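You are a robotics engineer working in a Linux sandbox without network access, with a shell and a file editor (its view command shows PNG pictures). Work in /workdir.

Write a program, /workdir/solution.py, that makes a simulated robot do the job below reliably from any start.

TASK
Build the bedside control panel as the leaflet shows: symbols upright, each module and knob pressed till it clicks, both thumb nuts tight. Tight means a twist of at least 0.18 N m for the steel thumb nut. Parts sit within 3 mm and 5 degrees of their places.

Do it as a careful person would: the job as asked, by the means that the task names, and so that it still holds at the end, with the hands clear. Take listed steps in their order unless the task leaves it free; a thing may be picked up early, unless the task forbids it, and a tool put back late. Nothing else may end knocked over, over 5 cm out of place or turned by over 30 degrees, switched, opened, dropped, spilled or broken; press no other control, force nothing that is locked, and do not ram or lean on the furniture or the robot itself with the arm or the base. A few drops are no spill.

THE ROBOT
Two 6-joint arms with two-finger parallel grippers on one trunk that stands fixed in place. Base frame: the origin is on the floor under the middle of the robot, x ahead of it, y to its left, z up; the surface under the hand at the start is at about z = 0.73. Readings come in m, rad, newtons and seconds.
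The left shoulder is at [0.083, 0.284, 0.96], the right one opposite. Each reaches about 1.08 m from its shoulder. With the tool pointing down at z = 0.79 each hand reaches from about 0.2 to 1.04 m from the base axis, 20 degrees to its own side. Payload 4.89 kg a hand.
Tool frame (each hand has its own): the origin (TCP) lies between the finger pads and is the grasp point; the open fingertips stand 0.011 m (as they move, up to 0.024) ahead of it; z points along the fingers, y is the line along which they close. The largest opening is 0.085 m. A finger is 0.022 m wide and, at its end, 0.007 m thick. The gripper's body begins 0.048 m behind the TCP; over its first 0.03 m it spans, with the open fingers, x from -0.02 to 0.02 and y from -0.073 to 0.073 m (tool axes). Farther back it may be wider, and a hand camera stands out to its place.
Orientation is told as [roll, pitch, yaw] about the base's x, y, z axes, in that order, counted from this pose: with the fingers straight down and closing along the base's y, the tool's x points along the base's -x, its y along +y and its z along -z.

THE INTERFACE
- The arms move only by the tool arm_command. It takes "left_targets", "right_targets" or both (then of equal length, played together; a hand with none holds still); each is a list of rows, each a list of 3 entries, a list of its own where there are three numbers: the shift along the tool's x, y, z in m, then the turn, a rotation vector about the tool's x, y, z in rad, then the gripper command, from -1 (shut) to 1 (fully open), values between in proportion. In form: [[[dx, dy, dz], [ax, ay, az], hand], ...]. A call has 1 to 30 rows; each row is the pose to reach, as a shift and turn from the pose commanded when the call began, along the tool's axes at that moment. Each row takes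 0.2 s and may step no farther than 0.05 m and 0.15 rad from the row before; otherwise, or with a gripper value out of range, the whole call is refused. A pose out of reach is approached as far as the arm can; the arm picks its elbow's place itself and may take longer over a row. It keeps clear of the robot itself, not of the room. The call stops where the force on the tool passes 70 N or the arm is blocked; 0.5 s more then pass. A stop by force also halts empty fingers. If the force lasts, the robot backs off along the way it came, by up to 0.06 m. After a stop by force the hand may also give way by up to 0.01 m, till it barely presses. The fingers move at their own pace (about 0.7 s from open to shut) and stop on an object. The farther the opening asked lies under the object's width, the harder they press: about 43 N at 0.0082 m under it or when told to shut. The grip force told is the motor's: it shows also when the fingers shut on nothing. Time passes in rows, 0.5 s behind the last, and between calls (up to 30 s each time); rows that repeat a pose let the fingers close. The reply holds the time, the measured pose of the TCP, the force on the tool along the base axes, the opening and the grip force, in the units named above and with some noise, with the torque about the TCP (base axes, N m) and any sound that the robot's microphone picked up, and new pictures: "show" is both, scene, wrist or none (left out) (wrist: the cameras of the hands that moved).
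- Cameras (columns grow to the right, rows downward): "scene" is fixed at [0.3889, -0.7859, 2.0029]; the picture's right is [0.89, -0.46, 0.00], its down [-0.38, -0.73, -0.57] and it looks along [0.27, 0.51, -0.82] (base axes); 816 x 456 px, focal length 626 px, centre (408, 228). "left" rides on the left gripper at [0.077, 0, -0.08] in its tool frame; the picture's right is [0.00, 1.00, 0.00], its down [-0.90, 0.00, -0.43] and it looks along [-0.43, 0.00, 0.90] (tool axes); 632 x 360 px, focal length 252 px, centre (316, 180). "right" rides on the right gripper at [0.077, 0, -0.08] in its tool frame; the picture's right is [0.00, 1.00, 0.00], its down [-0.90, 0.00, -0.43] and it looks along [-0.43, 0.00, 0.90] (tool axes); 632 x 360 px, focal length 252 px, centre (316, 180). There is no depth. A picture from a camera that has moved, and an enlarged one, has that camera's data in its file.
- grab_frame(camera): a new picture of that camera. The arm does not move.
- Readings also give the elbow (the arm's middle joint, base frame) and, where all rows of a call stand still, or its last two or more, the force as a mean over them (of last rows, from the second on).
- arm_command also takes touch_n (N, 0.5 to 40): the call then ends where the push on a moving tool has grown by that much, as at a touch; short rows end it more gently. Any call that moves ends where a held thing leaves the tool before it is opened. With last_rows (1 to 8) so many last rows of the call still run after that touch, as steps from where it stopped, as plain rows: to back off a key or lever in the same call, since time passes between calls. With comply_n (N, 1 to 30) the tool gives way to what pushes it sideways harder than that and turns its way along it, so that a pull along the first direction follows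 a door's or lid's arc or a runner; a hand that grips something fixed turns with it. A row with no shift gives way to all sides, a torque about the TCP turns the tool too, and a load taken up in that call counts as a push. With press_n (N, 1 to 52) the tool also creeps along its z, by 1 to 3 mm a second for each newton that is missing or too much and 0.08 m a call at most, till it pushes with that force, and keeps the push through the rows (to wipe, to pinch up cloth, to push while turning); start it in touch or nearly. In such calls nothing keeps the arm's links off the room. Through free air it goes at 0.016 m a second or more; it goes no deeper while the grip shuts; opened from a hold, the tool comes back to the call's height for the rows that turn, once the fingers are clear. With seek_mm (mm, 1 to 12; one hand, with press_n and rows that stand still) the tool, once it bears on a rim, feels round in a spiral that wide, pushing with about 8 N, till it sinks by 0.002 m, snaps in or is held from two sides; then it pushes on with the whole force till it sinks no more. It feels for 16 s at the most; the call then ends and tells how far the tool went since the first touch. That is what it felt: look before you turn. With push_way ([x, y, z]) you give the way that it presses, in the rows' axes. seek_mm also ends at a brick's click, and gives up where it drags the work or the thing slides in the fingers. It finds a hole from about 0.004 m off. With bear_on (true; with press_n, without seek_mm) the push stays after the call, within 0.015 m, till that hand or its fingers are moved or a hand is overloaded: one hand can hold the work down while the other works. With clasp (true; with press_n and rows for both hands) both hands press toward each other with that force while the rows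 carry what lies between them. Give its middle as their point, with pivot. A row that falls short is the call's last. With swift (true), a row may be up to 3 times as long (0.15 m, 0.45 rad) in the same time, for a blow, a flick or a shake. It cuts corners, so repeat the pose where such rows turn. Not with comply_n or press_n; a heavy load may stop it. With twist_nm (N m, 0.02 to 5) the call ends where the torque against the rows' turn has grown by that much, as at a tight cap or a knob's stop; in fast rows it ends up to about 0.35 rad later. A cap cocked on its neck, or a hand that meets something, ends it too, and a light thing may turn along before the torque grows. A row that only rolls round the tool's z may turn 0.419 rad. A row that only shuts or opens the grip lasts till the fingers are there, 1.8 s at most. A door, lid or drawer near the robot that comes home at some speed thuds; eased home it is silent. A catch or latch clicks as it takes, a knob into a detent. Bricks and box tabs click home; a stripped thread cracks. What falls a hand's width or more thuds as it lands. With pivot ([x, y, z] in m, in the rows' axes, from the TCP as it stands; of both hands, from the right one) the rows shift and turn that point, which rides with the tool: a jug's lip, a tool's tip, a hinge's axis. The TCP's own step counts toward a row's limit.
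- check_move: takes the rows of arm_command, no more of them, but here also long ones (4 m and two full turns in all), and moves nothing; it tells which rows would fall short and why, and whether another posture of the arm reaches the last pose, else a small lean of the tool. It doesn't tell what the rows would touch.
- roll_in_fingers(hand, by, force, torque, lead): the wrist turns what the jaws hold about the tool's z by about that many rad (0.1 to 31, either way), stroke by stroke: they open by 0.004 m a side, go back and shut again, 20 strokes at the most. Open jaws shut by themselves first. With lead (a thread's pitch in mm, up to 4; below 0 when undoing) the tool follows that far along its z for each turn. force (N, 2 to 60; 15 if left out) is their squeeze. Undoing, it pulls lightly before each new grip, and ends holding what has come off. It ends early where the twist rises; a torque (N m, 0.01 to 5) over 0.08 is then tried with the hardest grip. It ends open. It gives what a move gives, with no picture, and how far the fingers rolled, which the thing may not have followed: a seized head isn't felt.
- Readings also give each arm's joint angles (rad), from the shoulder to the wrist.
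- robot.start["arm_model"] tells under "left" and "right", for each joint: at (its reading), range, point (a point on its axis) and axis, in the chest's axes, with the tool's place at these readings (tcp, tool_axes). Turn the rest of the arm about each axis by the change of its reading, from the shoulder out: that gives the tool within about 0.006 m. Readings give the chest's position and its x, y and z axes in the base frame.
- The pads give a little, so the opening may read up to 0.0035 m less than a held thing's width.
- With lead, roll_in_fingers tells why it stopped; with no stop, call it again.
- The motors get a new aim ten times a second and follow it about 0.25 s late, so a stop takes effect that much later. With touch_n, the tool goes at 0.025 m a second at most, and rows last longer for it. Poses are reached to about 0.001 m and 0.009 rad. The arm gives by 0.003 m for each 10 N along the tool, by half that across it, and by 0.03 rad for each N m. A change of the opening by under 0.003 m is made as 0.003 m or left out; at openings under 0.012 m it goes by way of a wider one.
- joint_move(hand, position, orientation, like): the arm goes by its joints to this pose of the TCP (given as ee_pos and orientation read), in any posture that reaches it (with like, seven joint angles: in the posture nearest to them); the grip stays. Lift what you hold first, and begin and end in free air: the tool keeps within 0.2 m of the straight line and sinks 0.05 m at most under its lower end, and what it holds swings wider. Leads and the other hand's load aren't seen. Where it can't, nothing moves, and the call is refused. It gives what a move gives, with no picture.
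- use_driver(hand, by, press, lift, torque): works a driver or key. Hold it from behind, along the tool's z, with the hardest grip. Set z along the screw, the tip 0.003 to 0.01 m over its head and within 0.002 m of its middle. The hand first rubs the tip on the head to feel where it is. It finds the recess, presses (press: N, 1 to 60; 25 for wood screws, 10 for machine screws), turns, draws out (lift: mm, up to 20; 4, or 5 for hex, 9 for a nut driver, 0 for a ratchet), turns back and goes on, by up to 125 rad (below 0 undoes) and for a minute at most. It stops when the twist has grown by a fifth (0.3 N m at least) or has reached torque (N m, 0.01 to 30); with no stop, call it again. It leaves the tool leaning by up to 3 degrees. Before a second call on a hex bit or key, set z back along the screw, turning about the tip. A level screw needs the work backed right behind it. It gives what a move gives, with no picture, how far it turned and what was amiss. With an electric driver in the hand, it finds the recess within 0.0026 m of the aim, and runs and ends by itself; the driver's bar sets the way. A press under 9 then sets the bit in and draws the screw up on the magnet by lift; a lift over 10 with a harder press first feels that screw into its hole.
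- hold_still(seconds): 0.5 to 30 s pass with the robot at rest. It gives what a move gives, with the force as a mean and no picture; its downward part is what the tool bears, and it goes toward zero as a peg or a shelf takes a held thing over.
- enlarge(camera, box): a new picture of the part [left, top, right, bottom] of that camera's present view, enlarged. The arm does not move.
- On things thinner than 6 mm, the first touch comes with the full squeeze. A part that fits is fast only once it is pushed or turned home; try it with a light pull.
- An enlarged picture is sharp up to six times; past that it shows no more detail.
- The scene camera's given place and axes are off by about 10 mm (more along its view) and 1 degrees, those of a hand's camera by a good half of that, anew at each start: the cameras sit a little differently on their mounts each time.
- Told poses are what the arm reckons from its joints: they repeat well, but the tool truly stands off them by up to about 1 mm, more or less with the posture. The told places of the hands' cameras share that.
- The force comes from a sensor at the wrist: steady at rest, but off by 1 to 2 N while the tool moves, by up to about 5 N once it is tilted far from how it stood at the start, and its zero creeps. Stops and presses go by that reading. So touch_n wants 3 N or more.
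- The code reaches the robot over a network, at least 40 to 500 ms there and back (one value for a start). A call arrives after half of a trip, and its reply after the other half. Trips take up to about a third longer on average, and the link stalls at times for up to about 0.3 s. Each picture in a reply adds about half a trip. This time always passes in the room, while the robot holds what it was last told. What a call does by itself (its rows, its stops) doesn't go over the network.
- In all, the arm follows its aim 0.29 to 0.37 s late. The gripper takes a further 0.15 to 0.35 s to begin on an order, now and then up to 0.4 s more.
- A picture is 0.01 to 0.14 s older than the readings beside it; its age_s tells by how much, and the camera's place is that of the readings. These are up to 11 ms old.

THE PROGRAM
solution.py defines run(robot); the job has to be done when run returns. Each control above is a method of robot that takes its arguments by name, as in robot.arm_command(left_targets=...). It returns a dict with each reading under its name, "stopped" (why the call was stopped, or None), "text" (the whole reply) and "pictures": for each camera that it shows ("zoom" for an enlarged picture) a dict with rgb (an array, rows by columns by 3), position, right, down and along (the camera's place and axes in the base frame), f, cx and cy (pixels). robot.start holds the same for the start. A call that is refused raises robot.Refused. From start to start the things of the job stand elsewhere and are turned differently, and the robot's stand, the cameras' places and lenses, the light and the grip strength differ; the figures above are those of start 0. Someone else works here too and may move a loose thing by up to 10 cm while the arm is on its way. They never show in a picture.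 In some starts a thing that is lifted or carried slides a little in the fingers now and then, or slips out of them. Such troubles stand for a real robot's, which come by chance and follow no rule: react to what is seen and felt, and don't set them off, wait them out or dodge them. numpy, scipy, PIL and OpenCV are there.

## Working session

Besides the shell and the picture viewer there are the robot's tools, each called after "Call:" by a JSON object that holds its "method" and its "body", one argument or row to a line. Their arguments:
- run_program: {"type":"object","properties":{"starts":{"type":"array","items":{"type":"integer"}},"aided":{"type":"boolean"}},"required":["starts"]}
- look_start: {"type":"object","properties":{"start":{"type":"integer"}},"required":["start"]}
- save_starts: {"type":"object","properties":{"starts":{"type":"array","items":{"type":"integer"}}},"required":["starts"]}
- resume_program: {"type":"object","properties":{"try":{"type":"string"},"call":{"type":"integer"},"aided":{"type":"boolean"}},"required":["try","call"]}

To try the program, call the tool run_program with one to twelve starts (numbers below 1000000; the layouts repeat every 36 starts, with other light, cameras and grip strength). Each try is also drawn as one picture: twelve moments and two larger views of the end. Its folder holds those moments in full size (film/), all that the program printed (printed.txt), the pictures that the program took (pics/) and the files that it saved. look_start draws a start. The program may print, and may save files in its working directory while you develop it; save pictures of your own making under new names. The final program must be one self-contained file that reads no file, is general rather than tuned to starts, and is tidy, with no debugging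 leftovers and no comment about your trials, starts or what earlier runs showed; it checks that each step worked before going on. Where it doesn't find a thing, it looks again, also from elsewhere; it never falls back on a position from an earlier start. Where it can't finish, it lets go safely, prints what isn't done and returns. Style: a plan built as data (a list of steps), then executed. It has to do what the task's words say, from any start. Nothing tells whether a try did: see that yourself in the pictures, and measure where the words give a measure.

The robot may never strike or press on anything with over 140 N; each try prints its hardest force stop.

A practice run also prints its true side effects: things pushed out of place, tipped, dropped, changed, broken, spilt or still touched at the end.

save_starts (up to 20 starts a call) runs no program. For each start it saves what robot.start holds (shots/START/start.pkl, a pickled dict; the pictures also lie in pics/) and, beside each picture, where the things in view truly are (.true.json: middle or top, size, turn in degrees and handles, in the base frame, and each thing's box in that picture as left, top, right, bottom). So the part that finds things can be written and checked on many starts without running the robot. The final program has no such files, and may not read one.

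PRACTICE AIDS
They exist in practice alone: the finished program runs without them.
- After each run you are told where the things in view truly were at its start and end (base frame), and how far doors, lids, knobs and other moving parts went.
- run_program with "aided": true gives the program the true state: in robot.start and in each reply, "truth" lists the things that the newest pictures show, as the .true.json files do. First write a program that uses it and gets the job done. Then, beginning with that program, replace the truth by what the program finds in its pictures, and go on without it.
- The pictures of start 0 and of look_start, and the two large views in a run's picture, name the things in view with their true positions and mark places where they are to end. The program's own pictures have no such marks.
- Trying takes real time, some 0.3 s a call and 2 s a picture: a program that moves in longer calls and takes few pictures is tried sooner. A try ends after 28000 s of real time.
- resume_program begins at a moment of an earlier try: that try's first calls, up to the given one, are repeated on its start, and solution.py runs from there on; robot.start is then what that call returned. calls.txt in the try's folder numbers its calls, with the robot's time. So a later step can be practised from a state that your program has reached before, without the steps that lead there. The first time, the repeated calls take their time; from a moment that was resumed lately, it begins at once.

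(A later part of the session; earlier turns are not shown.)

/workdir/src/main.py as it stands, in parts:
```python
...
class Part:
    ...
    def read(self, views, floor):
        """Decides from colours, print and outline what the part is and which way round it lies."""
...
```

```bash
cd /workdir; sed -n 1040,1540p src/main.py
```

```text
            self.panel = self.panel.joined(step.kind.sort.shape, step.seat)

    def things(self, without=()):
        """Shapes and poses of all that stands here, but for the parts and shapes in `without`."""
        found = [(LEAFLET, self.leaflet), (self.panel, self.base)]
        found += [(step.kind.sort.shape, self.seat(step)) for step in self.fitted if not step.kind.sort.module]
        found += [(part.shape, part.T) for part in self.loose if part not in without]
        return [(shape, T) for shape, T in found if T is not None and shape not in without]

    def screens(self, around, without=()):
        return [(T, shape.boxes) for shape, T in self.things(without)
                if shape is not LEAFLET and gap(T, around)[0] < 0.25]

    def travel_height(self):
        """How high above the table the lowest point of hand and load has to stay; more over a propped face plate."""
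        return 0.07 + sum(part.T[2, 3] - self.floor for part in self.loose if part.kind is FACE_PLATE)

    def on_table(self, points, margin):
        return (abs(carry(inverse(self.table), points)[..., :2]) < TABLE_HALF[:2] - margin).all(-1)


class Relief:
    """The room as a height map, to tell where an arm has room."""
    GRID = Grid((-0.1, -0.9), (1.5, 0.9), 2 * MM)
    # The wall and the bed's headboard beyond the table's left edge, as (middle, half size) in the table's frame.
    WALLS = np.array([[[0, 0.845, 0], [0.9, 0.2, 2]], [[0.66, 0.775, 0], [0.5, 0.2, 2]]])

    def __init__(self, room, without=()):
        self.heights = np.zeros(self.GRID.shape, np.float32)
        boxes = [carry(T, corners) for shape, T in room.things(without) for corners in shape.corners()]
        if room.table is not None:
            boxes += [carry(room.table, middle + CORNERS * half) for middle, half in self.WALLS]
        for corners in sorted(boxes, key=lambda c: c[:, 2].max()):
            cv2.fillConvexPoly(self.heights, self.GRID.outline(corners), float(corners[:, 2].max() - room.floor))
        self.tight = cv2.dilate(self.heights, cv2.getStructuringElement(cv2.MORPH_ELLIPSE, (5, 5))) + 0.5 * MM
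        self.ample = cv2.dilate(self.tight, cv2.getStructuringElement(cv2.MORPH_ELLIPSE, (9, 9)))
        self.ample[self.ample > 2 * MM] += 4 * MM

    def cells(self, points):
        return tuple(np.clip(self.GRID.index(points), 0, np.array(self.GRID.shape) - 1).T)

    def strain(self, arm, T, points):
        """How awkward this tool pose is; infinite where it is out of reach or meets something."""
        posture = arm.posture(T)
        if posture is None:
            return math.inf
        points = np.vstack([carry(T, points), posture.bulk])
        cells, heights = self.cells(points), points[:, 2] - arm.floor
        other_hand = arm.rest[:3, 3] * [1, -1, 1]
        beside = (np.linalg.norm(points[:, :2] - other_hand[:2], axis=1) < 0.13) & (points[:, 2] > other_hand[2] - 0.05)
        if (heights < self.tight[cells]).any() or beside.any():
            return math.inf
        failures = sum(distance < 0.1 and angle < 0.3 for distance, angle in (gap(T, other) for other in arm.balked))
        return (1.5 * (heights < self.ample[cells]).any() + 30 * max(0, posture.stretch - 0.77)
                + 2 * max(0, abs(posture.roll) - 2.6) + 5 * failures)

    def strain_down(self, arm, T, points):
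        """The same for a pose that is reached straight from above."""
        strain = self.strain(arm, T, points)
        return strain if strain < math.inf and self.strain(arm, arm.aloft(T, points), points) < math.inf else math.inf

    def clearance(self, points):
        return cv2.distanceTransform((self.heights < 2 * MM).astype(np.uint8), cv2.DIST_L2, 3)[self.cells(points)] * self.GRID.cell

    def route(self, arm, start, goal, points):
        """Close-set poses from start to goal, clear of everything; None if none is found.
        Both ends have been checked before, so the poses right beside them may fall a little outside the limits.
        A start that lies outside them is left by the shortest way."""
        def passable(T, leeway):
            at_end = any(distance < reach and angle < 5 * reach for (distance, angle), reach in ((gap(T, start), leeway), (gap(T, goal), 0.02)))
            return at_end or self.strain(arm, T, points) < math.inf

        def leg(first, last, leeway):
            for long_way in (False, True):
                poses = [arm.aloft(T, points) for T in glide(first, last, long_way)]
                if all(passable(T, leeway) for T in poses):
                    return poses
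            return None

        middle = (start[:3, 3] + goal[:3, 3]) / 2
        places = [(max(middle[0] - x, 0.48), np.clip(middle[1], -0.35, 0.3)) for x in (0.12, 0.25)] + [(0.6, -0.15 * arm.sign)]
        vias = [pose(turn(yaw * DEG * Z) @ DOWN, (*place, arm.floor + 0.15)) for place in places for yaw in (0, 90, -90, 150, -150)]
        for leeway in (0.02,) if self.strain(arm, start, points) < math.inf else (0.02, 0.05, 0.1, 0.15):
            for via in [None] + vias:
                outward = leg(start, goal if via is None else via, leeway)
                if outward and via is None:
                    return outward
                if outward and (onward := leg(via, goal, 0)):
                    return outward + onward
        return None


# ---------------------------------------------------------------- grips

# `hold` is the tool's pose in the part's frame; `up` is the part's axis that is to point up afterwards.
Grip = namedtuple('Grip', 'cost arm hold width up')
SPARE_OPENING, NEARLY_SHUT = 10 * MM, 4 * MM
LAST_REACH = 7 * MM  # what an arm has left beyond the stretch that moves are planned with


def tool_hold(tips, along, closing, width):
    return pose(np.column_stack([np.cross(closing, along), closing, along]), tips - fingertip(width) * along)


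def upright_holds(sort):
    """The ways to hold an upright part for fitting it."""
    width = 2 * sort.half[1]
    return [(tool_hold(sort.tips * Z, -Z, turn(yaw * DEG * Z) @ Y, width), width)
            for yaw in range(0, 360, 20 if sort.round else 180)]


def carrying_holds(sort, up):
    """The ways to hold a part that has this axis up, so that it can be set down as it lies or tipped by a quarter turn."""
    if sort is PLATES:
        yield from ((hold, width, Z) for hold, width in upright_holds(sort))
        return
    half = sort.half
    closings = [sign * axis for axis in np.eye(3) if not axis @ up for sign in (1, -1)]
    if sort.round and up[2] > 0:
        closings = [turn(yaw * DEG * Z) @ Y for yaw in range(0, 360, 30)]
    for closing, lean in itertools.product(closings, np.arange(-60, 61, 7.5)):
        along = turn(lean * DEG * closing) @ -up
        width = 2 * (half[1] if sort.round and not closing[2] else abs(closing) @ half)
        for new_up in (up, np.cross(closing, up), np.cross(up, closing)):
            if along @ new_up < -0.49 and not (sort.round and up[2] > 0 and new_up[2] < 0.5):
                finger = 11 * MM * np.cross(closing, along)
                depth = min((np.linalg.norm(half * u) - abs(finger @ u) - 3 * MM) / -(along @ u) for u in (up, new_up))
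                if depth > -4 * MM:
                    yield tool_hold(min(depth, 6 * MM) * along, along, closing, width), width, new_up


def effort(arm, T):
    distance, angle = gap(arm.T, T)
    return 0.3 * distance + 0.15 * angle


def resting_poses(sort, up, at, floor):
    """A part's poses at this spot with that axis up."""
    level = unit(np.cross(up, Z if abs(up[2]) < 0.5 else X))
    R = np.array([level, np.cross(up, level), up])
    return [sort.rested(pose(turn(yaw * DEG * Z) @ R, at), floor) for yaw in range(0, 360, 20)]


# ---------------------------------------------------------------- the work

Step = namedtuple('Step', 'action kind seat')


class Worker:
    ATTEMPTS = 12

    def __init__(self, robot):
        self.robot, self.room = robot, Room()
        self.arms = [Arm(robot, side, self.room) for side in HANDS]
        self.todo = []
        self.carried_to = None  # the present step, once its part has been taken toward its seat
        self.searches = 0
        self.unsettled = []  # places of the present step's troubles

    # ---- moving

    def use(self, arm):
        """Clears the way for this arm by resting the other one."""
        other = next(a for a in self.arms if a is not arm)
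        if gap(other.T, other.rest)[0] > 0.03:
            self.travel(other, other.rest, rest_other=False)

    def travel(self, arm, goal, opening=None, rest_other=True):
        """Goes to the goal, or to the travelling height above it."""
        if rest_other:
            self.use(arm)
        arm.lift()
        points = np.vstack([arm.points(), arm.points(opening)])
        poses = Relief(self.room).route(arm, arm.T, arm.aloft(goal, arm.points(opening)), points)
        if not poses and opening and opening < arm.opening:  # narrower fingers may get through
            arm.set_opening(opening)
            return self.travel(arm, goal, rest_other=False)
        if not poses:
            raise Trouble(f'no clear way for the {arm.side} arm')
        arm.opening = opening or arm.opening
        arm.follow(poses)

    def hover(self, arm, step, hold, opening=None):
        """Goes above the step's seat with this hold on its part, and measures the base; returns the part's seat."""
        for _ in range(3):
            points = hand_points(round((opening or arm.load_width) / MM))
            cost, yaw = self.best_seat(arm, step, self.seat_relief(), hold, points)
            if cost == math.inf:
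                break
            self.travel(arm, self.room.seat(step, yaw) @ hold, opening)
            if self.measure_base(arm):
                return self.room.seat(step, yaw)
        raise Trouble(f'the seat of the {step.kind.name} is out of reach')

    # ---- looking

    def look_from(self, arm, T):
        """A view from T, drawn back toward the robot as far as the reach needs."""
        relief = Relief(self.room)
        for back in np.arange(0, 0.2, 0.02):
            if relief.strain(arm, shifted(T, -X * back), arm.points(MAX_OPENING)) < 1:
                self.travel(arm, shifted(T, -X * back), MAX_OPENING)
                return [arm.look()]
        return []

    def look_around(self, arm, target, tilts, distance, high=0):
        """Views of a point at about these tilts from the vertical, from sides as different as can be reached.
        The point shows `high` degrees above the picture's middle, away from the fingers."""
        relief, taken, views = Relief(self.room), [], []
        opening, ray = None if arm.load else MAX_OPENING, turn(high * DEG * Y) @ CAMERA_LOOKS
        for wanted in tilts:
            options = []
            for yaw, tilt, away in itertools.product(range(0, 360, 20), range(0, 61, 12), (distance, distance + 0.07)):
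                R = turn((yaw + 7 * self.searches) * DEG * Z) @ turn((CAMERA_TILT - high - tilt) * DEG * Y) @ DOWN
                T = arm.aloft(pose(R, target - R @ (away * ray + CAMERA_AT)))
                novelty = min([gap(T, other)[1] for other in taken] + [1.6])
                cost = abs(tilt - wanted) / 20 + 10 * (away - distance) - 1.5 * novelty + effort(arm, T)
                options.append((cost + relief.strain(arm, T, arm.points(opening)), T))
            cost, T = min(options, key=lambda option: option[0])
            if cost < math.inf:
                self.travel(arm, T, opening)
                taken.append(T)
                views.append(arm.look())
                views[-1].screens += arm.load_screen()
        return views

    def sweep(self, arm, rows):
        """Views of this arm's side of the table, row by row: (x, lean in degrees)."""
        columns = [0.37, 0.1] if arm.side == 'left' else [-0.4, -0.1]
        sway = math.sin(2 * self.searches)  # each search looks from elsewhere
        return [view for i, (x, lean) in enumerate(rows) for y in columns[::(-1) ** i]
                for view in self.look_from(arm, pose(turn(0.4 * sway * Z) @ turn(lean * DEG * Y) @ DOWN,
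                                                     (x - 0.05 * sway, y, 1.0 - 0.05 * abs(sway))))]

    def sweep_table(self, arm):
        near = self.room.table[0, 3] - TABLE_HALF[0]
        return self.sweep(arm, [(max(near + 0.17, 0.42), 0), (near + 0.34, -5), (near + 0.49, -14)])

    def locate(self, shape, views, yaws, cell, allowed, height=0.0):
        """The best match of a big flat shape anywhere ahead of the robot."""
        grid = Grid((0.15, -0.75), (1.35, 0.7), cell)
        scan = Scan(shape, pose(at=Z * (self.room.floor + height)), yaws, views, grid)
        return scan.best(allowed(grid.points(self.room.floor)))[1]

    def find_base(self, views):
        room = self.room
        tried = []
        for _ in range(3):
            T = self.locate(room.panel, views, range(0, 360, 3), 3 * MM, lambda points: room.on_table(points, 0.06) & apart(points, tried, 0.04))
            near = nearest_views(views, T, 3)
            supports = [np.mean([pin_down(room.panel, T @ flip, view)[1] for view in near] or 0) for flip in Part.FLIPS[:2]]
            if max(supports) > 0.62:
                room.base = T @ Part.FLIPS[np.argmax(supports)]
                return
            tried.append(T)
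        raise Trouble('the base is not to be seen')

    def find_table(self, views):
        ahead = lambda points: (abs(points[..., :2] - [0.75, 0]) < [0.25, 0.16]).all(-1)
        self.room.table = self.locate(TABLE, views, range(-6, 7), 7 * MM, ahead)

    def find_leaflet(self, views):
        room = self.room
        behind = lambda points: (abs(carry(inverse(room.table), points)[..., :2] - [0.28, 0]) < [0.08, 0.25]).all(-1)
        T = self.locate(LEAFLET, views, np.arange(-15, 16, 1.5), 4 * MM, behind)
        T, _ = align(SHEET, T @ SHEET_ON_LEAFLET, views, extents((20, 0), (60, 0), (0, 4)), extents((0, 0.1), (0, 0.1), (1, 0)))
        room.leaflet = T @ inverse(SHEET_ON_LEAFLET)

    def find_plate(self, views):
        """Looks for the face plate flat on the table, and failing that propped on the base or on a part."""
        room = self.room

        def guess(height, off_base):
            allowed = lambda points: room.on_table(points, 0.04) & apart(points, [room.base], off_base)
            T = self.locate(PLATE, views, range(0, 180, 2), 3 * MM, allowed, height)
            return PLATE, T, nearest_views(views, T)

        T, support = align(*guess(0, 0.14), extents((6, 0), (6, 0), (0, 2)), extents((0, 0.02), (0, 0.02), (1, 0)))
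        if support < 0.75:
            fits = [fit_propped(*guess(*where)) for where in ((0.008, 0.14), (0.02, 0.05), (0.03, 0), (0.045, 0))]
            T, support = max([(T, support + 0.05), *fits], key=lambda fit: fit[1])
        if support > 0.65:
            room.loose.append(Part(FACE_PLATE, T))

    def take_stock(self, views, around=None):
        """Drops the known parts that these views don't bear out, and adds those that are new."""
        room = self.room
        for part in list(room.loose):
            near = nearest_views(views, part.T)
            if near and (around is None or np.linalg.norm(part.T[:2, 3] - around[:2]) < 0.15 + part.sort.half[0]):
                part.T, support = align(part.shape, part.rested(room.floor), near,
                                        extents((4, 0), (4, 0), (0, 0 if part.sort.round else 6)),
                                        extents((0, 0.02), (0, 0.02), (0.5, 0.02)), screens=room.screens(part.T, [part]))
                if support < SEEN:
                    room.loose.remove(part)
        wanted = [step.kind for step in self.todo]
        if FACE_PLATE in wanted and not any(p.kind is FACE_PLATE for p in room.loose + [a.load for a in self.arms if a.load]):
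            self.find_plate(views)
        middle, half = (room.table[:2, 3], TABLE_HALF[:2]) if around is None else (around[:2], 0.17)
        grid = Grid(middle - half, middle + half, 1.8 * MM)
        points = grid.points(room.floor)
        relief = Relief(room)
        corners = [room.table @ pose(at=corner * TABLE_HALF) for corner in CORNERS[::2]]  # they look like a part's
        allowed = room.on_table(points, 0.012) & apart(points, corners, 0.06) & (relief.clearance(points).T > 6 * MM)
        covers = [(T, (0.14, 0.08)) for shape, T in room.things() if shape is PLATE] + [(shifted(room.leaflet, 0.2 * X), (0.2, 0.22))]
        for T, size in covers:
            allowed &= (abs(carry(inverse(T), points)[..., :2]) > size).any(-1)
        found = find_parts(views, grid, allowed, room.floor, thorough=self.searches > 0)
        room.loose += [part for part in found if relief.clearance(carry(part.T, 0.45 * part.sort.skin)).all()]

    def survey(self):
        """Finds table, leaflet and base, calibrates both cameras on the base, and finds the parts."""
        room, (left, right) = self.room, self.arms
        room.table = room.leaflet = room.base = None
        left.mount[:] = right.mount[:] = 0
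        views = {arm: self.sweep(arm, [(0.46, CAMERA_TILT)]) for arm in (left, right)}
        self.find_table(views[left] + views[right])
        for arm in (right, left):
            views[arm] += self.sweep_table(arm)
        self.find_leaflet(views[left] + views[right])
        self.find_base(views[right])
        for arm in (left, right):
            close = self.look_around(arm, room.base[:3, 3] + FRAME_TOP * MM * Z, (24, 0, 48, 0, 48), 0.22)
            T, support = calibrate(room.panel, room.base, close, views[arm])
            if support < 0.75:
                raise Trouble(f'the {arm.side} camera could not be calibrated on the base')
            room.base, arm.floor = T, T[2, 3]
            views[arm] += close
        room.floor = (left.floor + right.floor) / 2
        views = views[left] + views[right]
        self.find_table(views)
        self.find_leaflet(views)
        self.take_stock(views)

    def search_table(self):
        self.searches += 1
        views = [view for arm in self.arms for view in self.sweep_table(arm)]
        self.room.loose = list(self.share_out())  # a part to spare has been misread
        self.take_stock(views)

    def look_again(self, arm, point):
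        point = np.array([*point[:2], self.room.floor])
        self.take_stock(self.look_around(arm, point, (12, 24, 12), 0.3, high=12), point)

    def troubles_at(self, T):
        return sum(np.linalg.norm(place[:2] - T[:2, 3]) < 0.01 for place in self.unsettled)

    def search_strays(self):
        """Looks for a missing part where it would not lie flat: where it was lost, on the base and on the face plate."""
        places = [self.room.base[:3, 3]] + [part.T[:3, 3] for part in self.room.loose if part.kind is FACE_PLATE]
        any(self.clear_stray(place) for place in self.unsettled[-1:] + places)

    def share_out(self):
        """The kind that each loose part is to serve as. The kinds still to fit share out the parts by their looks;
        a part that gives trouble again and again may be none, and counts for less."""
        loose, wanted = self.room.loose, [step.kind for step in self.todo if step.kind]
        misfits = np.array([[part.misfit.get(kind, 1e3) + 3 * min(self.troubles_at(part.T), 4) for kind in wanted]
                            for part in loose]).reshape(-1, len(wanted))
        return {loose[i]: wanted[j] for i, j in zip(*linear_sum_assignment(np.minimum(misfits, 20))) if misfits[i, j] < 20}

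    def find(self, kind):
        for search in (lambda: None, self.search_table, self.search_strays):
            search()
            mine = [part for part, share in self.share_out().items() if share is kind]
            if mine:
                return min(mine, key=lambda part: min(effort(arm, part.T) for arm in self.arms) - 2 * part.T[2, 2])
        raise Trouble(f'the {kind.name} is not to be seen')

    def inspect(self, arm, part):
        """Measures and reads a part from just above; tells whether it lies as was thought."""
        before, kind = part.T, part.kind
        small = kind is not FACE_PLATE
        view = arm.look(part.T[:3, 3], 2 if small else 1)
        view.screens += self.room.screens(part.T, [part])
        spin = 0 if part.sort.round and abs(part.T[2, 2]) > 0.5 else 10 if small else 3
        part.T, support = align(part.shape, part.rested(arm.floor), [view], extents((7, 0), (7, 0), (0, spin)),
                                extents((0, 0.02), (0, 0.02), (0.3, 0.02)))
        if small and support > 0.45:
            part.read([view], arm.floor)
            share = self.share_out().get(part, part.kind)
            if part.misfit[share] < part.misfit[part.kind] + 5:
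                part.take_for(share)
            support = max(support, part.support)
        if support < (0.45 if self.troubles_at(part.T) else SEEN):
            self.room.loose.remove(part)
            raise Trouble(f'the {kind.name} is no longer where it was', before)
        distance, angle = gap(before, part.T)
        return part.kind is kind and distance < 6 * MM and angle < 8 * DEG

    def measure_load(self, arm):
        """Measures how the load sits in the fingers. It may have swung, or slid down between the pads; the picture
        tells little of its distance, so a slide in any other direction has to fit clearly better to be believed."""
        part, T, view = arm.load, arm.T @ arm.load_pose, arm.look()
        axes, down = arm.T[:3, :3], unit(-arm.T[2, :3] * [1, 0, 1])
        axes = axes @ np.column_stack([np.cross(Y, down), Y, down])
        fits = []
        for across, along, swing, doubt in ((0, 4, 5, 0), (0, 10, 12, 0.05), (3, 6, 5, 0.15), (8, 12, 15, 0.3), (14, 14, 35, 0.35)):
            found, support = align(part.shape, T, [view], extents((across, 0), (1.2, swing), (along, 0)),
                                   extents((0.25, 1), (1, 0), (0, 1)), axes)
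            fits.append((support - doubt, found))
        support, found = max(fits, key=lambda fit: fit[0])
        if support < 0.4:
            raise Trouble(f'the {part.kind.name} is not to be made out in the fingers')
        arm.load_pose = inverse(arm.T) @ found

    def check_print(self, arm):
        """Makes sure that no other symbol, and no upside-down one, fits the held module's face clearly better."""
        part, T = arm.load, arm.T @ arm.load_pose
        view = arm.look(T[:3, 3], 2)
        own = print_match(part.kind, T, [view]) or 0
        rivals = [kind for kind, misfit in part.misfit.items() if misfit < part.misfit[part.kind] + 8]
        for kind, flip in itertools.product(rivals, Part.FLIPS[:2]):
            if (print_match(kind, T @ flip, [view]) or 0) > max(own + 0.2, 0.5):
                raise Trouble(f'the part in the fingers is not an upright {part.kind.name}')

    def sits(self, arm, step):
        """Looks from above whether the step's part is on its seat, or no more than a push or a thread above it."""
        sort, seat = step.kind.sort, self.room.seat(step)
        view = arm.look(seat[:3, 3], 1 if sort is PLATES else 2)
        view.screens += [(self.room.base, self.room.panel.boxes - [[0], [MM]])]
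        T, support = align(sort.shape, shifted(seat, Z * sort.rim / 3), [view], extents((2.5, 0), (2.5, 0), (sort.rim / MM / 2, 0)),
                           extents((0, 0.5), (0, 0.5), (0, 0 if sort.round else 1)))
        if sort.module:
            return any((print_match(step.kind, at, [view]) or 0) > 0.35 for at in (T, seat))
        return support > 0.72 and T[2, 3] < seat[2, 3] + 4 * MM if sort is PLATES else support > 0.55

    def already_on(self, step):
        """If the step's part was left on its seat by an earlier attempt, returns the arm that is now above it."""
        for grip in self.seat_grips(step)[:1] if self.carried_to else ():
            self.hover(grip.arm, step, grip.hold, grip.width + SPARE_OPENING)
            if self.sits(grip.arm, step):
                return grip.arm
        return None

    def measure_base(self, arm):
        """Measures the base from above a seat; tells whether it stands as was thought."""
        room, before = self.room, self.room.base
        view, screens = arm.look(), room.screens(room.base, [room.panel])
        if self.carried_to and not arm.load:
            screens.append((room.seat(self.carried_to), self.carried_to.kind.sort.shape.boxes))
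        view.screens += arm.load_screen() + screens
        T, support = align(room.panel, levelled(before, arm.floor), [view], extents((6, 0), (6, 0), (0, 3)),
                           extents((0, 0.02), (0, 0.02), (0.3, 0)))
        if support > 0.6:
            room.base = T
        else:
            self.find_base(self.look_around(arm, before[:3, 3], (12, 24), 0.33))
        return support > 0.6 and gap(before, T)[0] < 6 * MM

    # ---- choosing grips and spots

    def seat_relief(self, *without):
        return Relief(self.room, [self.room.panel, *without])

    def best_seat(self, arm, step, relief, hold, points):
        """The least awkward of the step's like seats for this hold, and its cost."""
        seats = [self.room.seat(step, yaw) for yaw in step.kind.turns]
        costs = [relief.strain_down(arm, T @ hold, points) + effort(arm, T @ hold) / 10 for T in seats]
        return min(costs), step.kind.turns[int(np.argmin(costs))]

    def seat_grips(self, step, relief=None):
        """The grips with which this step's seat is in reach, the easiest first."""
        relief = relief or self.seat_relief()
        grips = [Grip(self.best_seat(arm, step, relief, hold, hand_points(round((width + SPARE_OPENING) / MM)))[0], arm, hold, width, Z)
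                 for arm, (hold, width) in itertools.product(self.arms, upright_holds(step.kind.sort)[:2])]
        return sorted((grip for grip in grips if grip.cost < math.inf), key=lambda grip: grip.cost)

    def seats_within(self, limit, shift=np.zeros(3)):
        """Whether all the seats still to fill can be reached at less than this cost, were the base shifted."""
        room, base = self.room, self.room.base
        relief = self.seat_relief(*room.loose)
        room.base = shifted(base, shift)
        within = all(any(grip.cost < limit for grip in self.seat_grips(step, relief)) for step in self.todo if step.kind)
        room.base = base
        return within

    def base_grips(self):
        """The grips for sliding the base: on a rib between two empty pockets, or on a fitted part."""
        holds = []
        empty = [step for step in self.todo if step.kind and step.kind.sort.module]
        for a, b in zip(empty, empty[1:]):
            if a.seat[1] == b.seat[1]:
                width = b.seat[0] - a.seat[0] - 2 * a.kind.sort.shape.boxes[0, 1, 0] - 1.2 * MM
                holds += [(tool_hold((a.seat + b.seat) / 2 - 7.5 * MM * Z, turn(lean * DEG * X) @ -Z, side * X, width), width)
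                          for side, lean in itertools.product((1, -1), range(-30, 31, 15))]
        plates = [step for step in self.room.fitted if step.kind is FACE_PLATE]
        for step in plates or self.room.fitted:
            holds += [(pose(at=step.seat) @ hold, width) for hold, width in upright_holds(step.kind.sort)]
        relief, grips = self.seat_relief(), []
        for arm, (hold, width) in itertools.product(self.arms, holds):
            cost = relief.strain_down(arm, self.room.base @ hold, arm.points(width + SPARE_OPENING))
            grips.append(Grip(cost + 10 * np.linalg.norm(hold[:2, 3]) + 4 * (1 + hold[2, 2]), arm, hold, width, Z))
        return sorted((grip for grip in grips if grip.cost < math.inf), key=lambda grip: grip.cost)

    def grip_to_fit(self, part, step):
        """The best grip that takes the part straight to its seat, if there is one."""
        if part.T[2, 2] < 0.9:
            return None
        here, there = Relief(self.room, [part]), self.seat_relief(part)
        grips = []
        for arm, (hold, width) in itertools.product(self.arms, upright_holds(part.sort)):
```

```bash
cd /workdir; sed -n 1540,2060p src/main.py
```

```text
        for arm, (hold, width) in itertools.product(self.arms, upright_holds(part.sort)):
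            points = arm.points(width + SPARE_OPENING)
            cost = here.strain_down(arm, part.T @ hold, points) + effort(arm, part.T @ hold)
            if cost < math.inf:
                grips.append(Grip(cost + self.best_seat(arm, step, there, hold, points)[0], arm, hold, width, Z))
        return min((g for g in grips if g.cost < math.inf), key=lambda g: g.cost, default=None)

    def grips_to_carry(self, part, without=()):
        relief, grips = Relief(self.room, [part, *without]), []
        for arm, (hold, width, up) in itertools.product(self.arms, carrying_holds(part.sort, np.rint(part.T[2, :3]))):
            T = part.T @ hold
            cost = relief.strain_down(arm, T, arm.points(width + SPARE_OPENING)) + effort(arm, T)
            leans = (1 + T[2, 2]) ** 2 + (1 + hold[:3, 2] @ up) ** 2
            cost += 6 * (1 - up[2]) + 4 * leans + 0.5 * (abs(hold[1, 1]) < 0.5 and not part.sort.round)
            if cost < math.inf:
                grips.append(Grip(cost, arm, hold, width, up))
        return sorted(grips, key=lambda g: g.cost)

    def stray_grips(self, part, top):
        """Grips from above on a thing of which only some points of its top are known. The best are deep, wide open
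        and square to its narrow side; after troubles other sides get their turn."""
        relief, grips = Relief(self.room), []
        yaws = np.radians(np.arange(0, 360, 10))
        bounds = [np.percentile((top - part.T[:3, 3]) @ turn(yaw * Z), (1, 99), axis=0)[:, :2] for yaw in yaws]
        least_area = min(np.prod(high - low) for low, high in bounds)
        for yaw, (low, high), spare in ((*pair, spare) for pair in zip(yaws, bounds) for spare in (45, 25, 12, 7)):
            R, width = turn(yaw * Z), max(high[1] - low[1], 0.022)
            opening = min(width + spare * MM, MAX_OPENING)
            points = np.vstack([hand_points(round(w / MM)) for w in np.linspace(width, opening, 3)])
            askew = 6 * np.prod(high - low) / least_area - 80 * (opening - width)
            askew += 0.3 * len(self.unsettled) * math.cos(2 * (yaw + self.searches))
            for arm, lean, depth in itertools.product(self.arms, (0, -20, 20), (18, 12, 7)):
                hold = tool_hold(R @ [*(low + high) / 2, part.sort.half[2] - depth * MM], R @ turn(lean * DEG * Y) @ -Z, R @ Y, width)
                cost = relief.strain_down(arm, part.T @ hold, points) / 3 + effort(arm, part.T @ hold)
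                grips.append(Grip(cost + askew + abs(lean) / 10 - depth / 3, arm, hold, opening - SPARE_OPENING, Z))
        return sorted((grip for grip in grips if grip.cost < math.inf), key=lambda grip: grip.cost)

    def best_drag(self, part):
        """How to draw a part toward the robot by its top: the arm, the tool's pose at the touch and the shift; or None."""
        relief, around = Relief(self.room), Relief(self.room, [part])
        hand, options = hand_points(round(NEARLY_SHUT / MM)), [(math.inf, None)]
        tips = hand[hand[:, 2] > fingertip(NEARLY_SHUT) - MM]
        flat_top = (relief.heights > around.heights) & (cv2.erode(relief.heights, np.ones((5, 5))) > relief.heights - 2 * MM)
        for arm in self.arms:
            inward = unit((arm.root - part.T[:3, 3]) * [1, 1, 0])
            ways = [0.08 * turn(angle * DEG * Z) @ inward for angle in (0, 15, -15, 30, -30)]
            leeway = lambda way: around.clearance(part.T[:3, 3] + np.linspace(0.3, 1, 6)[:, None] * way).min()
            way = max(ways, key=lambda way: min(leeway(way), np.linalg.norm(part.sort.half[:2])))
            spots = part.T[:3, 3] + np.arange(0, 0.14, 0.004)[:, None] * inward
            spots[:, 2] = arm.floor + relief.heights[relief.cells(spots)]
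            for spot, heading, lean, yaw in itertools.product(spots[flat_top[relief.cells(spots)]], (0, -12, 12),
                                                              range(20, 66, 5), range(0, 360, 20)):
                R = turn(lean * DEG * np.cross(Z, turn(heading * DEG * Z) @ inward)) @ turn(yaw * DEG * Z) @ DOWN
                T = pose(R, spot - R @ min(tips, key=lambda tip: R[2] @ tip))
                cost = relief.strain_down(arm, shifted(T, LAST_REACH * unit(way) + 3 * MM * Z), hand)
                if cost < math.inf:
                    cost += around.strain(arm, shifted(T, way), hand) + 200 * np.linalg.norm(spot[:2] - part.T[:2, 3])
                    options.append((cost + abs(R[2, 1]), (arm, T, way)))
        return min(options, key=lambda option: option[0])[1]

    def free_spot(self, part, grip, takers, keep_clear):
        """A pose on open table in which the grip can leave the part for one of `takers` to pick up; or None."""
        room, arm = self.room, grip.arm
        relief = Relief(room, [part])
        spots = Grid((0.3, -0.55), (1.0, 0.5), 0.025).points(room.floor).reshape(-1, 3)
        spots = spots[room.on_table(spots, 0.07) & keep_clear(spots)]
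        room_around = relief.clearance(spots) - np.linalg.norm(part.sort.half[:2]) * (1.15 if part.kind is FACE_PLATE else 1)
        reach = {a: abs(np.linalg.norm(spots[:, :2] - a.root[:2], axis=1) - 0.62) for a in self.arms}
        awkward = np.min([reach[a] + 0.05 * (a is not arm) for a in takers], 0)
        costs = (30 * np.maximum(0, 0.08 - room_around) + 10 * np.maximum(0, awkward - 0.17) + 10 * np.maximum(0, reach[arm] - 0.2)
                 + np.linalg.norm(spots - room.base[:3, 3], axis=1) + 0.5 * np.linalg.norm(spots - arm.T[:3, 3], axis=1)
                 + 0.3 * ~room.on_table(spots, 0.15))
        costs[(room_around < 0.02) | (np.min([reach[a] for a in takers], 0) > 0.26)] = math.inf
        hand, start, options = hand_points(round((grip.width + SPARE_OPENING) / MM)), part.T @ grip.hold, [(math.inf, None)]
        tipping = [(hold, hand_points(round((width + SPARE_OPENING) / MM))) for hold, width, up in carrying_holds(part.sort, grip.up)
                   if up[2] > grip.up[2] + 0.5 and abs(hold[:3, 2] @ (up - grip.up)) < (0.2 if part.sort.round else 0.01)]

        def strain(T):
            """That of setting the part down at T, and of taking it up from there if it has yet to be tipped."""
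            now = relief.strain_down(arm, T @ grip.hold, hand) + 0.15 * gap(T @ grip.hold, start)[1]
            later = (relief.strain_down(a, T @ hold, points) for a in self.arms for hold, points in tipping)
            return now + min(min(later, default=0), 8) if now < math.inf else now

        for i in np.argsort(costs)[:60]:
            if costs[i] >= options[min(8, len(options)) - 1][0] - 0.2:
                break
            options += [(costs[i] + strain(T), T) for T in resting_poses(part.sort, grip.up, spots[i], arm.floor)]
            options.sort(key=lambda option: option[0])
        loaded = np.vstack([hand, carry(inverse(grip.hold), part.sort.skin)])
        return next((T for cost, T in options[:8] if cost < math.inf
                     and relief.route(arm, arm.aloft(start, loaded), arm.aloft(T @ grip.hold, loaded), loaded)), None)

    # ---- handling

    def pick(self, part, choose):
        """Picks the part up with the grip that `choose` gives once the part is seen to lie as thought.
        Returns that grip, or None when `choose` gives none."""
        for _ in range(4):
            kind, grip = part.kind, choose()
            if grip is None:
                return None
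            arm = grip.arm
            self.travel(arm, part.T @ grip.hold, grip.width + SPARE_OPENING)
            as_thought = self.inspect(arm, part)
            if part.kind is not kind:
                return None
            if as_thought and Relief(self.room, [part]).strain(arm, part.T @ grip.hold, arm.points()) < math.inf:
                break
        else:
            raise Trouble(f'the {part.kind.name} keeps showing differently', part.T)
        short = arm.lower(part.T @ grip.hold, 6)
        if short > 3 * MM:
            arm.balked.append(arm.T)
            raise Trouble(f'the fingers met something at the {part.kind.name}', part.T)
        if arm.stopped:
            arm.go(shifted(arm.T, 2 * MM * Z))
        arm.set_opening(0)
        if abs(arm.width - grip.width) > 3 * MM:
            arm.set_opening(grip.width + SPARE_OPENING)
            raise Trouble(f'the fingers missed the {part.kind.name}', part.T)
        self.room.loose.remove(part)
        off = (inverse(arm.T) @ part.T - inverse(grip.hold))[:3, 3] * [1, 0, 1]  # the fingers centre it along y
        arm.load, arm.load_pose, arm.load_width = part, shifted(inverse(grip.hold), off), grip.width
        arm.lift()
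        return grip

    def set_down(self, arm, T):
        stray = arm.load.kind is STRAY
        self.travel(arm, T @ inverse(arm.load_pose))
        if not stray:
            with contextlib.suppress(Trouble):  # the touch tells the height, and the next grip begins with a look
                self.measure_load(arm)
        doubt = 42 * MM if stray else 4 * MM
        early = arm.lower(shifted(T @ inverse(arm.load_pose), -doubt * Z), 4) > doubt + 10 * MM
        if early and not self.troubles_at(T):
            raise Trouble(f'something is in the way under the {arm.load.kind.name}', T)
        part = arm.let_go()
        if stray or early:  # how it hung in the fingers is not known
            return self.look_again(arm, T[:3, 3])
        part.T = part.sort.rested(pose(T[:3, :3], part.T[:3, 3]), arm.floor)
        self.room.loose.append(part)
        arm.lift()

    def clear_stray(self, point):
        """Looks near a point for a part that lies askew or on top of something, and puts it on open table.
        Tells whether there was one."""
        room, point = self.room, np.array([*point[:2], self.room.floor + 0.03])
        self.searches += 1
        looker = min(self.arms, key=lambda arm: abs(np.linalg.norm(point - arm.root) - 0.6))
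        views = self.look_around(looker, point, (24, 24, 12, 24, 24), 0.27, high=12)
        self.take_stock(views, point)
        relief, coarse, fine = Relief(room), Grid(point - 0.19, point + 0.19, 1.6 * MM), Grid(point - 0.22, point + 0.22, MM)

        def known(grid):
            cells = grid.points(room.floor)
            return np.where(room.on_table(cells, 0) & ~apart(cells, [pose(at=point)], 0.17), relief.ample[relief.cells(cells)].T, 1)

        fitted = [room.seat(step) for step in room.fitted if step.kind.sort.round]
        on_things = (known(coarse) > 0.007) & (known(coarse) < 0.08) & apart(coarse.points(0), fitted, 0.015)
        top = find_round_stray(views, coarse, on_things, looker.floor)
        if top is None:
            top = find_stray(views, fine, known(fine), looker.floor)
        if top is not None:
            self.carry_off(top)
        return top is not None

    def carry_off(self, top):
        """Takes the thing that has these points on its top to open table, unless it proves to be fast."""
        part = Part(STRAY, pose(at=[*(top[:, :2].min(0) + top[:, :2].max(0)) / 2, np.percentile(top[:, 2], 80) - STRAY.sort.half[2]]))
        for grip in self.stray_grips(part, top)[:10]:
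            spot = self.free_spot(part, grip, self.arms, lambda points: apart(points, [part.T], 0.1))
            if spot is not None:
                break
        else:
            raise Trouble('no grip reaches a stray part', part.T)
        arm, goal = grip.arm, part.T @ grip.hold
        self.room.loose.append(part)
        try:
            self.travel(arm, shifted(goal, 0.04 * Z), grip.width + SPARE_OPENING)
        finally:
            self.room.loose.remove(part)
        empty = arm.weight
        if arm.lower(goal, 4) > 6 * MM:
            raise Trouble('the fingers met something at a stray part', part.T)
        arm.set_opening(0)
        arm.command([arm.row(shifted(arm.T, Z * h * MM)) for h in (5, 10, 15, 20, 20, 20)], touch_n=10)
        if arm.stopped or arm.width < 9 * MM or arm.weight > empty + 3.5:
            arm.lower(goal, 4)
            arm.set_opening(grip.width + SPARE_OPENING)
            raise Trouble('a stray part could not be lifted', part.T)
        arm.load, arm.load_pose, arm.load_width = part, inverse(grip.hold), arm.width
        self.set_down(arm, spot)

    def draw_near(self, arm, T, way):
        """Presses the fingertips on a part's top, which they should meet at T, and draws it along the table."""
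        self.travel(arm, shifted(T, LAST_REACH * unit(way)), NEARLY_SHUT)
        if arm.lower(shifted(T, -5 * MM * Z), 4) < 10 * MM and arm.stopped:
            arm.command([arm.row(shifted(arm.T, way * f - 2 * MM * Z)) for f in np.linspace(0, 1, 17)])
        self.look_again(arm, arm.T[:3, 3])

    def shift(self, part, takers, keep_clear=lambda points: True, depth=0):
        """Moves a part to open table, tipping it toward upright; or moves a neighbour that is in the way of that."""
        spots = []

        def choose():
            for grip in self.grips_to_carry(part)[:25]:
                spots.append(self.free_spot(part, grip, takers, keep_clear))
                if spots[-1] is not None:
                    return grip
            return None

        kind, grip = part.kind, self.pick(part, choose)
        if grip:
            return self.set_down(grip.arm, spots[-1])
        if part.kind is not kind:
            return None
        neighbours = sorted((p for p in self.room.loose if p is not part), key=lambda p: gap(p.T, part.T)[0])[:6]
        for count in (1, 2, 3) if depth < 2 else ():
            for blockers in itertools.combinations(neighbours, count):
                if self.grips_to_carry(part, blockers):
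                    away = lambda points: keep_clear(points) & apart(points, [part.T], 0.2)
                    return self.shift(blockers[0], self.arms, away, depth + 1)
        far = all(np.linalg.norm(part.T[:2, 3] - arm.root[:2]) > 0.9 for arm in self.arms)
        if (far or part.kind is FACE_PLATE) and (drag := self.best_drag(part)):
            return self.draw_near(*drag)
        if part.kind is FACE_PLATE:
            raise Trouble('no grip reaches the face plate', part.T)
        self.room.loose.remove(part)
        return self.carry_off(part.sort.top(part.T))

    def slide_base(self, shift):
        """Draws the base over the table by a level shift."""
        for _ in range(3):
            grips = self.base_grips()
            if not grips:
                raise Stuck('the base is out of reach')
            _, arm, hold, width, _ = grips[0]
            self.travel(arm, self.room.base @ hold, width + SPARE_OPENING)
            if self.measure_base(arm):
                break
        goal = self.room.base @ hold
        if arm.lower(goal, 6) > 3 * MM:
            raise Trouble('the fingers met something at the base', goal)
        arm.set_opening(0)
        start = arm.T
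        if abs(arm.width - width) < 3.5 * MM:
            arm.command([arm.row(shifted(start, shift * f)) for f in np.linspace(0.1, 1, 10)], touch_n=25)
        self.room.base = shifted(self.room.base, arm.T[:3, 3] - start[:3, 3])
        arm.set_opening(width + SPARE_OPENING)
        arm.lift()
        self.measure_base(arm)

    def fetch(self, step):
        """Brings the step's part, upright in a hand, to just above its seat; returns that arm and the tool's seated pose."""
        if self.unsettled and np.linalg.norm(self.unsettled[-1][:2] - self.room.base[:2, 3]) < 0.28:
            self.clear_stray(self.room.base[:3, 3])
        if not self.seat_grips(step):
            self.bring_near(step)
        earlier = []
        for _ in range(8):
            part, seat = self.find(step.kind), self.room.seat(step)
            takers = {grip.arm for grip in self.seat_grips(step, self.seat_relief(part))}
            if not takers:
                nearest = min(self.room.loose, key=lambda other: gap(other.T, seat)[0] - other.sort.half[0])
                self.shift(nearest, self.arms, lambda points: apart(points, [seat], 0.2))
                continue
            part.kind = step.kind
            grip = self.pick(part, lambda: self.grip_to_fit(part, step) if part.kind is step.kind else None)
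            if grip:
                break
            if part is self.find(step.kind) and not self.grip_to_fit(part, step):
                earlier.append(part.T)
                self.shift(part, takers, lambda points: apart(points, earlier[:-1], 0.08))
        else:
            raise Trouble(f'the {step.kind.name} could not be brought to hand')
        arm, self.carried_to = grip.arm, step
        seat = self.hover(arm, step, inverse(arm.load_pose))
        self.measure_load(arm)
        if part.sort.module:
            self.check_print(arm)
        goal = seat @ inverse(arm.load_pose)
        if arm.lower(shifted(goal, Z * (part.sort.rim + 4 * MM)), 6) > 3 * MM:
            raise Trouble(f'something lies on the seat of the {step.kind.name}', seat)
        return arm, goal

    def press_on_top(self, arm, step):
        """Presses a part home with the fingertips; tells whether it clicked or stands at its height."""
        sort, seat = step.kind.sort, self.room.seat(step)
        arm.opening = NEARLY_SHUT if sort.round else 16 * MM
        closing = seat[:3, :3].T @ arm.T[:3, 1]
        goal = seat @ tool_hold(sort.half[2] * Z, -Z, unit((closing if sort.round else np.rint(closing)) * [1, 1, 0]), arm.opening)
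        arm.go(shifted(goal, Z * (sort.rim + 15 * MM)))
        home = False
        if arm.lower(shifted(goal, -3 * MM * Z), 5) < sort.rim + 1.5 * MM:
            home = arm.press(30) or abs(arm.T[2, 3] - goal[2, 3]) < 1.2 * MM
        arm.opening = 2 * sort.half[1] + SPARE_OPENING
        arm.go(shifted(goal, Z * (sort.rim + 25 * MM)))
        return home

    def run_down(self, arm, step, turned):
        """Turns a nut on its stud, stroke by stroke, till it is tight. `turned` is how far it has gone already."""
        width, arm.load = 2 * NUTS.half[1], None
        grasp = (self.room.seat(step) @ tool_hold(2 * MM * Z, -Z, Y, width))[:3, 3]
        relief, points = self.seat_relief(), arm.points(width + 8 * MM)

        def free_roll(way):
            poses = (pose(arm.T[:3, :3] @ turn(way * 0.1 * k * Z), grasp + 4 * MM * Z) for k in range(1, 60))
            return 0.1 * len(list(itertools.takewhile(lambda T: relief.strain(arm, T, points) < math.inf, poses))) - 0.1

        def roll(angle, pace, sink=0.0, **options):
            count = math.ceil(abs(angle) / pace)
            down = -sink * arm.T[2, :3]
            arm.command([(down * k / count, angle * k / count * Z) for k in range(1, count + 1)], **options)

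        limit = turned + 70
        while turned < limit:
            if arm.opening or free_roll(1) < 0.9:
                arm.set_opening(width + 8 * MM)
                if free_roll(-1) > 0.1:
                    arm.go(shifted(arm.T, 8 * MM * Z))
                    roll(-free_roll(-1), 0.4)
                arm.lower(pose(turn(lean_and_yaw(arm.T[:3, :3])[1] * Z) @ DOWN, grasp), 8)
                arm.set_opening(0)
                if abs(arm.width - width) > 3 * MM:
                    raise Trouble('the thumb nut is not between the fingers', arm.T)
            pace = 0.4 if turned + free_roll(1) < 31 else 0.14
            angle = min(max(free_roll(1), 0.1), 29 * pace)
            yaw, slack_twist = lean_and_yaw(arm.T[:3, :3])[1], arm.twist if arm.twist < 0.2 else 0
            roll(angle, pace, MM * angle / (2 * math.pi), twist_nm=0.15, **({'press_n': 4} if turned < 7 else {}))
            turned += max((yaw - lean_and_yaw(arm.T[:3, :3])[1] + 0.3) % (2 * math.pi) - 0.3, 1)
            if arm.stopped and self.tighten(arm, free_roll(1), slack_twist):
                return
        arm.set_opening(width + 8 * MM)
        self.carry_off(NUTS.top(self.room.seat(step)))
        raise Trouble('the thumb nut turned without getting tight')

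    def tighten(self, arm, room_to_turn, slack_twist):
        """Turns on in small steps; tells whether the twist has twice come well over what a tight nut needs."""
        twists = [0, 0]
        for _ in range(min(12, int(room_to_turn / 0.06))):
            arm.command([(np.zeros(3), 0.06 * Z)])
            twists.append(arm.twist - slack_twist)
            if min(twists[-2:]) > 2.2 * TIGHT or max(twists[-2:]) < max(twists) - 0.05:  # enough, or the fingers slip
                break
        return sorted(twists)[-2] > 1.4 * TIGHT

    def confirm(self, arm, step):
        arm.lift()
        if not self.sits(arm, step):
            raise Trouble(f'the {step.kind.name} does not show on its seat', self.room.seat(step))

    # ---- the steps

    def look_over(self, _):
        try:
            self.survey()
        finally:
            self.searches += 1

    def bring_near(self, _):
        """Slides the base toward the robot, clearing its way first, where some of its seats are out of reach."""
        room = self.room
        outline = carry(room.base, BASE.corners()[0])

        def room_beside(shift, points):
            way = cv2.convexHull(np.vstack([outline, outline + shift])[:, :2].astype(np.float32))
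            return np.array([-cv2.pointPolygonTest(way, (float(x), float(y)), True) for x, y, _ in points])

        def in_the_way(shift):
            return [part for part in room.loose if room_beside(shift, carry(part.T, part.sort.skin)).min() < 15 * MM]

        if self.seats_within(1.2):
            return
        shifts = [np.array([-x, y, 0]) for x in np.arange(0.02, 0.32, 0.02) for y in (0, -0.04, 0.04, -0.08, 0.08)]
        shifts.sort(key=lambda shift: np.linalg.norm(shift) + 0.03 * len(in_the_way(shift)))
        shift = next((s for s in shifts if room.on_table(outline + s, 0.02).all() and self.seats_within(0.5, s)), None)
        if shift is None:
            raise Stuck('there is no place for the base where all its seats are in reach')
        for _ in range(12):
            for part in in_the_way(shift)[:1]:
                self.shift(part, self.arms, lambda points: room_beside(shift, points) > 0.06 + part.sort.half[0])
        if not in_the_way(shift):
            self.slide_base(shift)
        if not self.seats_within(1.2):
            raise Trouble('the base is still too far off')

    def snap_in(self, step):
        """Sets a module or knob on its seat and presses it till it clicks."""
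        arm, clicked, rim = self.already_on(step), False, step.kind.sort.rim
        if not arm:
            arm, goal = self.fetch(step)
            arm.lower(shifted(goal, -2 * MM * Z), 4)
            unslid = self.room.seat(step) @ upright_holds(step.kind.sort)[0][0]
            caught = arm.T[2, 3] > min(goal[2, 3], unslid[2, 3]) + rim - 2 * MM
            clicked = arm.clicked or arm.press(26, seek=4 if caught else None)
            if not clicked and arm.T[2, 3] - goal[2, 3] > rim - 3 * MM:
                raise Trouble(f'the {step.kind.name} did not go in')
            arm.let_go()
            self.confirm(arm, step)
        if not clicked and not self.press_on_top(arm, step):
            self.carry_off(step.kind.sort.top(shifted(self.room.seat(step), Z * rim / 2)))
            raise Trouble(f'the {step.kind.name} did not click')

    def lay_on(self, step):
        """Lays the face plate over the modules and studs."""
        arm, goal = self.fetch(step)
        on_studs = arm.lower(shifted(goal, -3 * MM * Z), 5) > 7 * MM
        arm.press(12, seek=3 if on_studs else None)
        if arm.T[2, 3] - goal[2, 3] > 4 * MM:
            raise Trouble('the face plate did not go down')
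        arm.let_go()
        self.confirm(arm, step)

    def screw_on(self, step):
        """Sets a thumb nut on its stud, runs it down and tightens it."""
        arm = self.already_on(step)
        if not arm:
            arm, goal = self.fetch(step)
            if arm.lower(goal, 4) > NUTS.rim - 1.5 * MM:
                arm.press(6, seek=3)
            if arm.T[2, 3] - goal[2, 3] > NUTS.rim - 1.5 * MM:
                raise Trouble('the thumb nut did not find its stud')
        self.run_down(arm, step, 0 if arm.load else 31)
        arm.set_opening(2 * NUTS.half[1] + 8 * MM)
        self.confirm(arm, step)

    # ---- running the plan

    def recover(self, trouble):
        """Gets the hands up and empty, and looks again where things may have moved."""
        for arm in self.arms:
            if not arm.load and not arm.opening:
                arm.set_opening(min(arm.width + SPARE_OPENING, MAX_OPENING))
            arm.lift()
        if trouble.near is not None and self.room.base is not None:
            looker = min(self.arms, key=lambda arm: (not arm.load, np.linalg.norm(arm.T[:3, 3] - trouble.near)))
            self.unsettled.append(trouble.near)
            self.look_again(looker, trouble.near)
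        for arm in (arm for arm in self.arms if arm.load):
            hold = inverse(arm.load_pose)
            ups = sorted([*np.eye(3), *-np.eye(3)], key=lambda up: hold[:3, 2] @ up - 0.25 * up[2])
            arm.load.T = arm.T @ arm.load_pose
            spot = self.free_spot(arm.load, Grip(0, arm, hold, arm.load_width, ups[0]), [arm], lambda points: True)
            if spot is None:
                raise Stuck(f'there is no room to put the {arm.load.kind.name} down')
            self.set_down(arm, spot)

    def do(self, step):
        trouble = None
        for _ in range(self.ATTEMPTS):
            try:
                if trouble:
                    self.recover(trouble)
                return step.action(self, step)
            except Trouble as new:
                trouble = new
            except (ValueError, IndexError, cv2.error) as error:
                trouble = Trouble(f'a measurement could not be worked out ({error})')
            print(f'Trying again: {trouble}.')
        raise Stuck(str(trouble))

    def withdraw(self):
        """Lets go of whatever is still held and takes both hands clear."""
        for _ in range(3):
            try:
                self.recover(Trouble('the work ends'))
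                for arm in sorted(self.arms, key=lambda arm: -gap(arm.T, arm.rest)[0]):
                    self.travel(arm, arm.rest, MAX_OPENING, rest_other=False)
                return
            except (Trouble, Stuck) as trouble:
                print(f'While withdrawing: {trouble}.')
        for arm in (arm for arm in self.arms if arm.load):
            with contextlib.suppress(Trouble):
                arm.lower(shifted(arm.T, Z * (arm.floor - arm.T[2, 3])), 4)
                arm.let_go()
                arm.lift()

    def carry_out(self, plan):
        self.todo = list(plan)
        try:
            while self.todo:
                step = self.todo[0]
                self.do(step)
                if step.kind:
                    self.room.fit(step)
                self.todo, self.carried_to, self.unsettled = self.todo[1:], None, []
                for arm in self.arms:
                    arm.balked.clear()
        except Stuck as reason:
            print(f'Stopped: {reason}.')
        self.withdraw()
        left = [step.kind.name if step.kind else step.action.__name__.replace('_', ' ') for step in self.todo]
        print(f'Not done: {", ".join(left)}.' if left else 'The panel is built.')


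def seated(action, kind, x, y, z):
    return Step(action, kind, np.array([x, y, z]) * MM)


# The leaflet's steps, in its order. Seats are in mm on the base, whose +y is up for the symbols.
PLAN = [
    Step(Worker.look_over, None, None),
    Step(Worker.bring_near, None, None),
    *[seated(Worker.snap_in, kind, *seat, FRAME_TOP)
      for kind, seat in zip((THERMOSTAT, SOCKET, CHARGER, FAN), WIDE_SEATS)],
    *[seated(Worker.snap_in, kind, *seat, FRAME_TOP)
      for kind, seat in zip((READING, CEILING, MASTER, NIGHT, PRIVACY, MAID, CEILING, READING), SWITCH_SEATS)],
    seated(Worker.lay_on, FACE_PLATE, 0, 0, FRAME_TOP),
    *[seated(Worker.screw_on, THUMB_NUT, x, 0, 41) for x in STUDS],
    seated(Worker.snap_in, GOLD_KNOB, *WIDE_SEATS[0], 49),
    seated(Worker.snap_in, BLACK_KNOB, *WIDE_SEATS[3], 49),
]


def run(robot):
    Worker(robot).carry_out(PLAN)
```

```bash
cd /workdir; sed -i 's/    ATTEMPTS = 12/    ATTEMPTS = 16/' src/main.py; cp src/main.py dev/main_v9.py; cp src/main.py solution.py; python -c "
import ast;ast.parse(open('solution.py').read());print('ok')"; grep -n "open(\|pickle\|INJECT\|truth" solution.py; python -m pyflakes solution.py 2>&1 | head
```

```text
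ok
python3.13: No module named pyflakes
```

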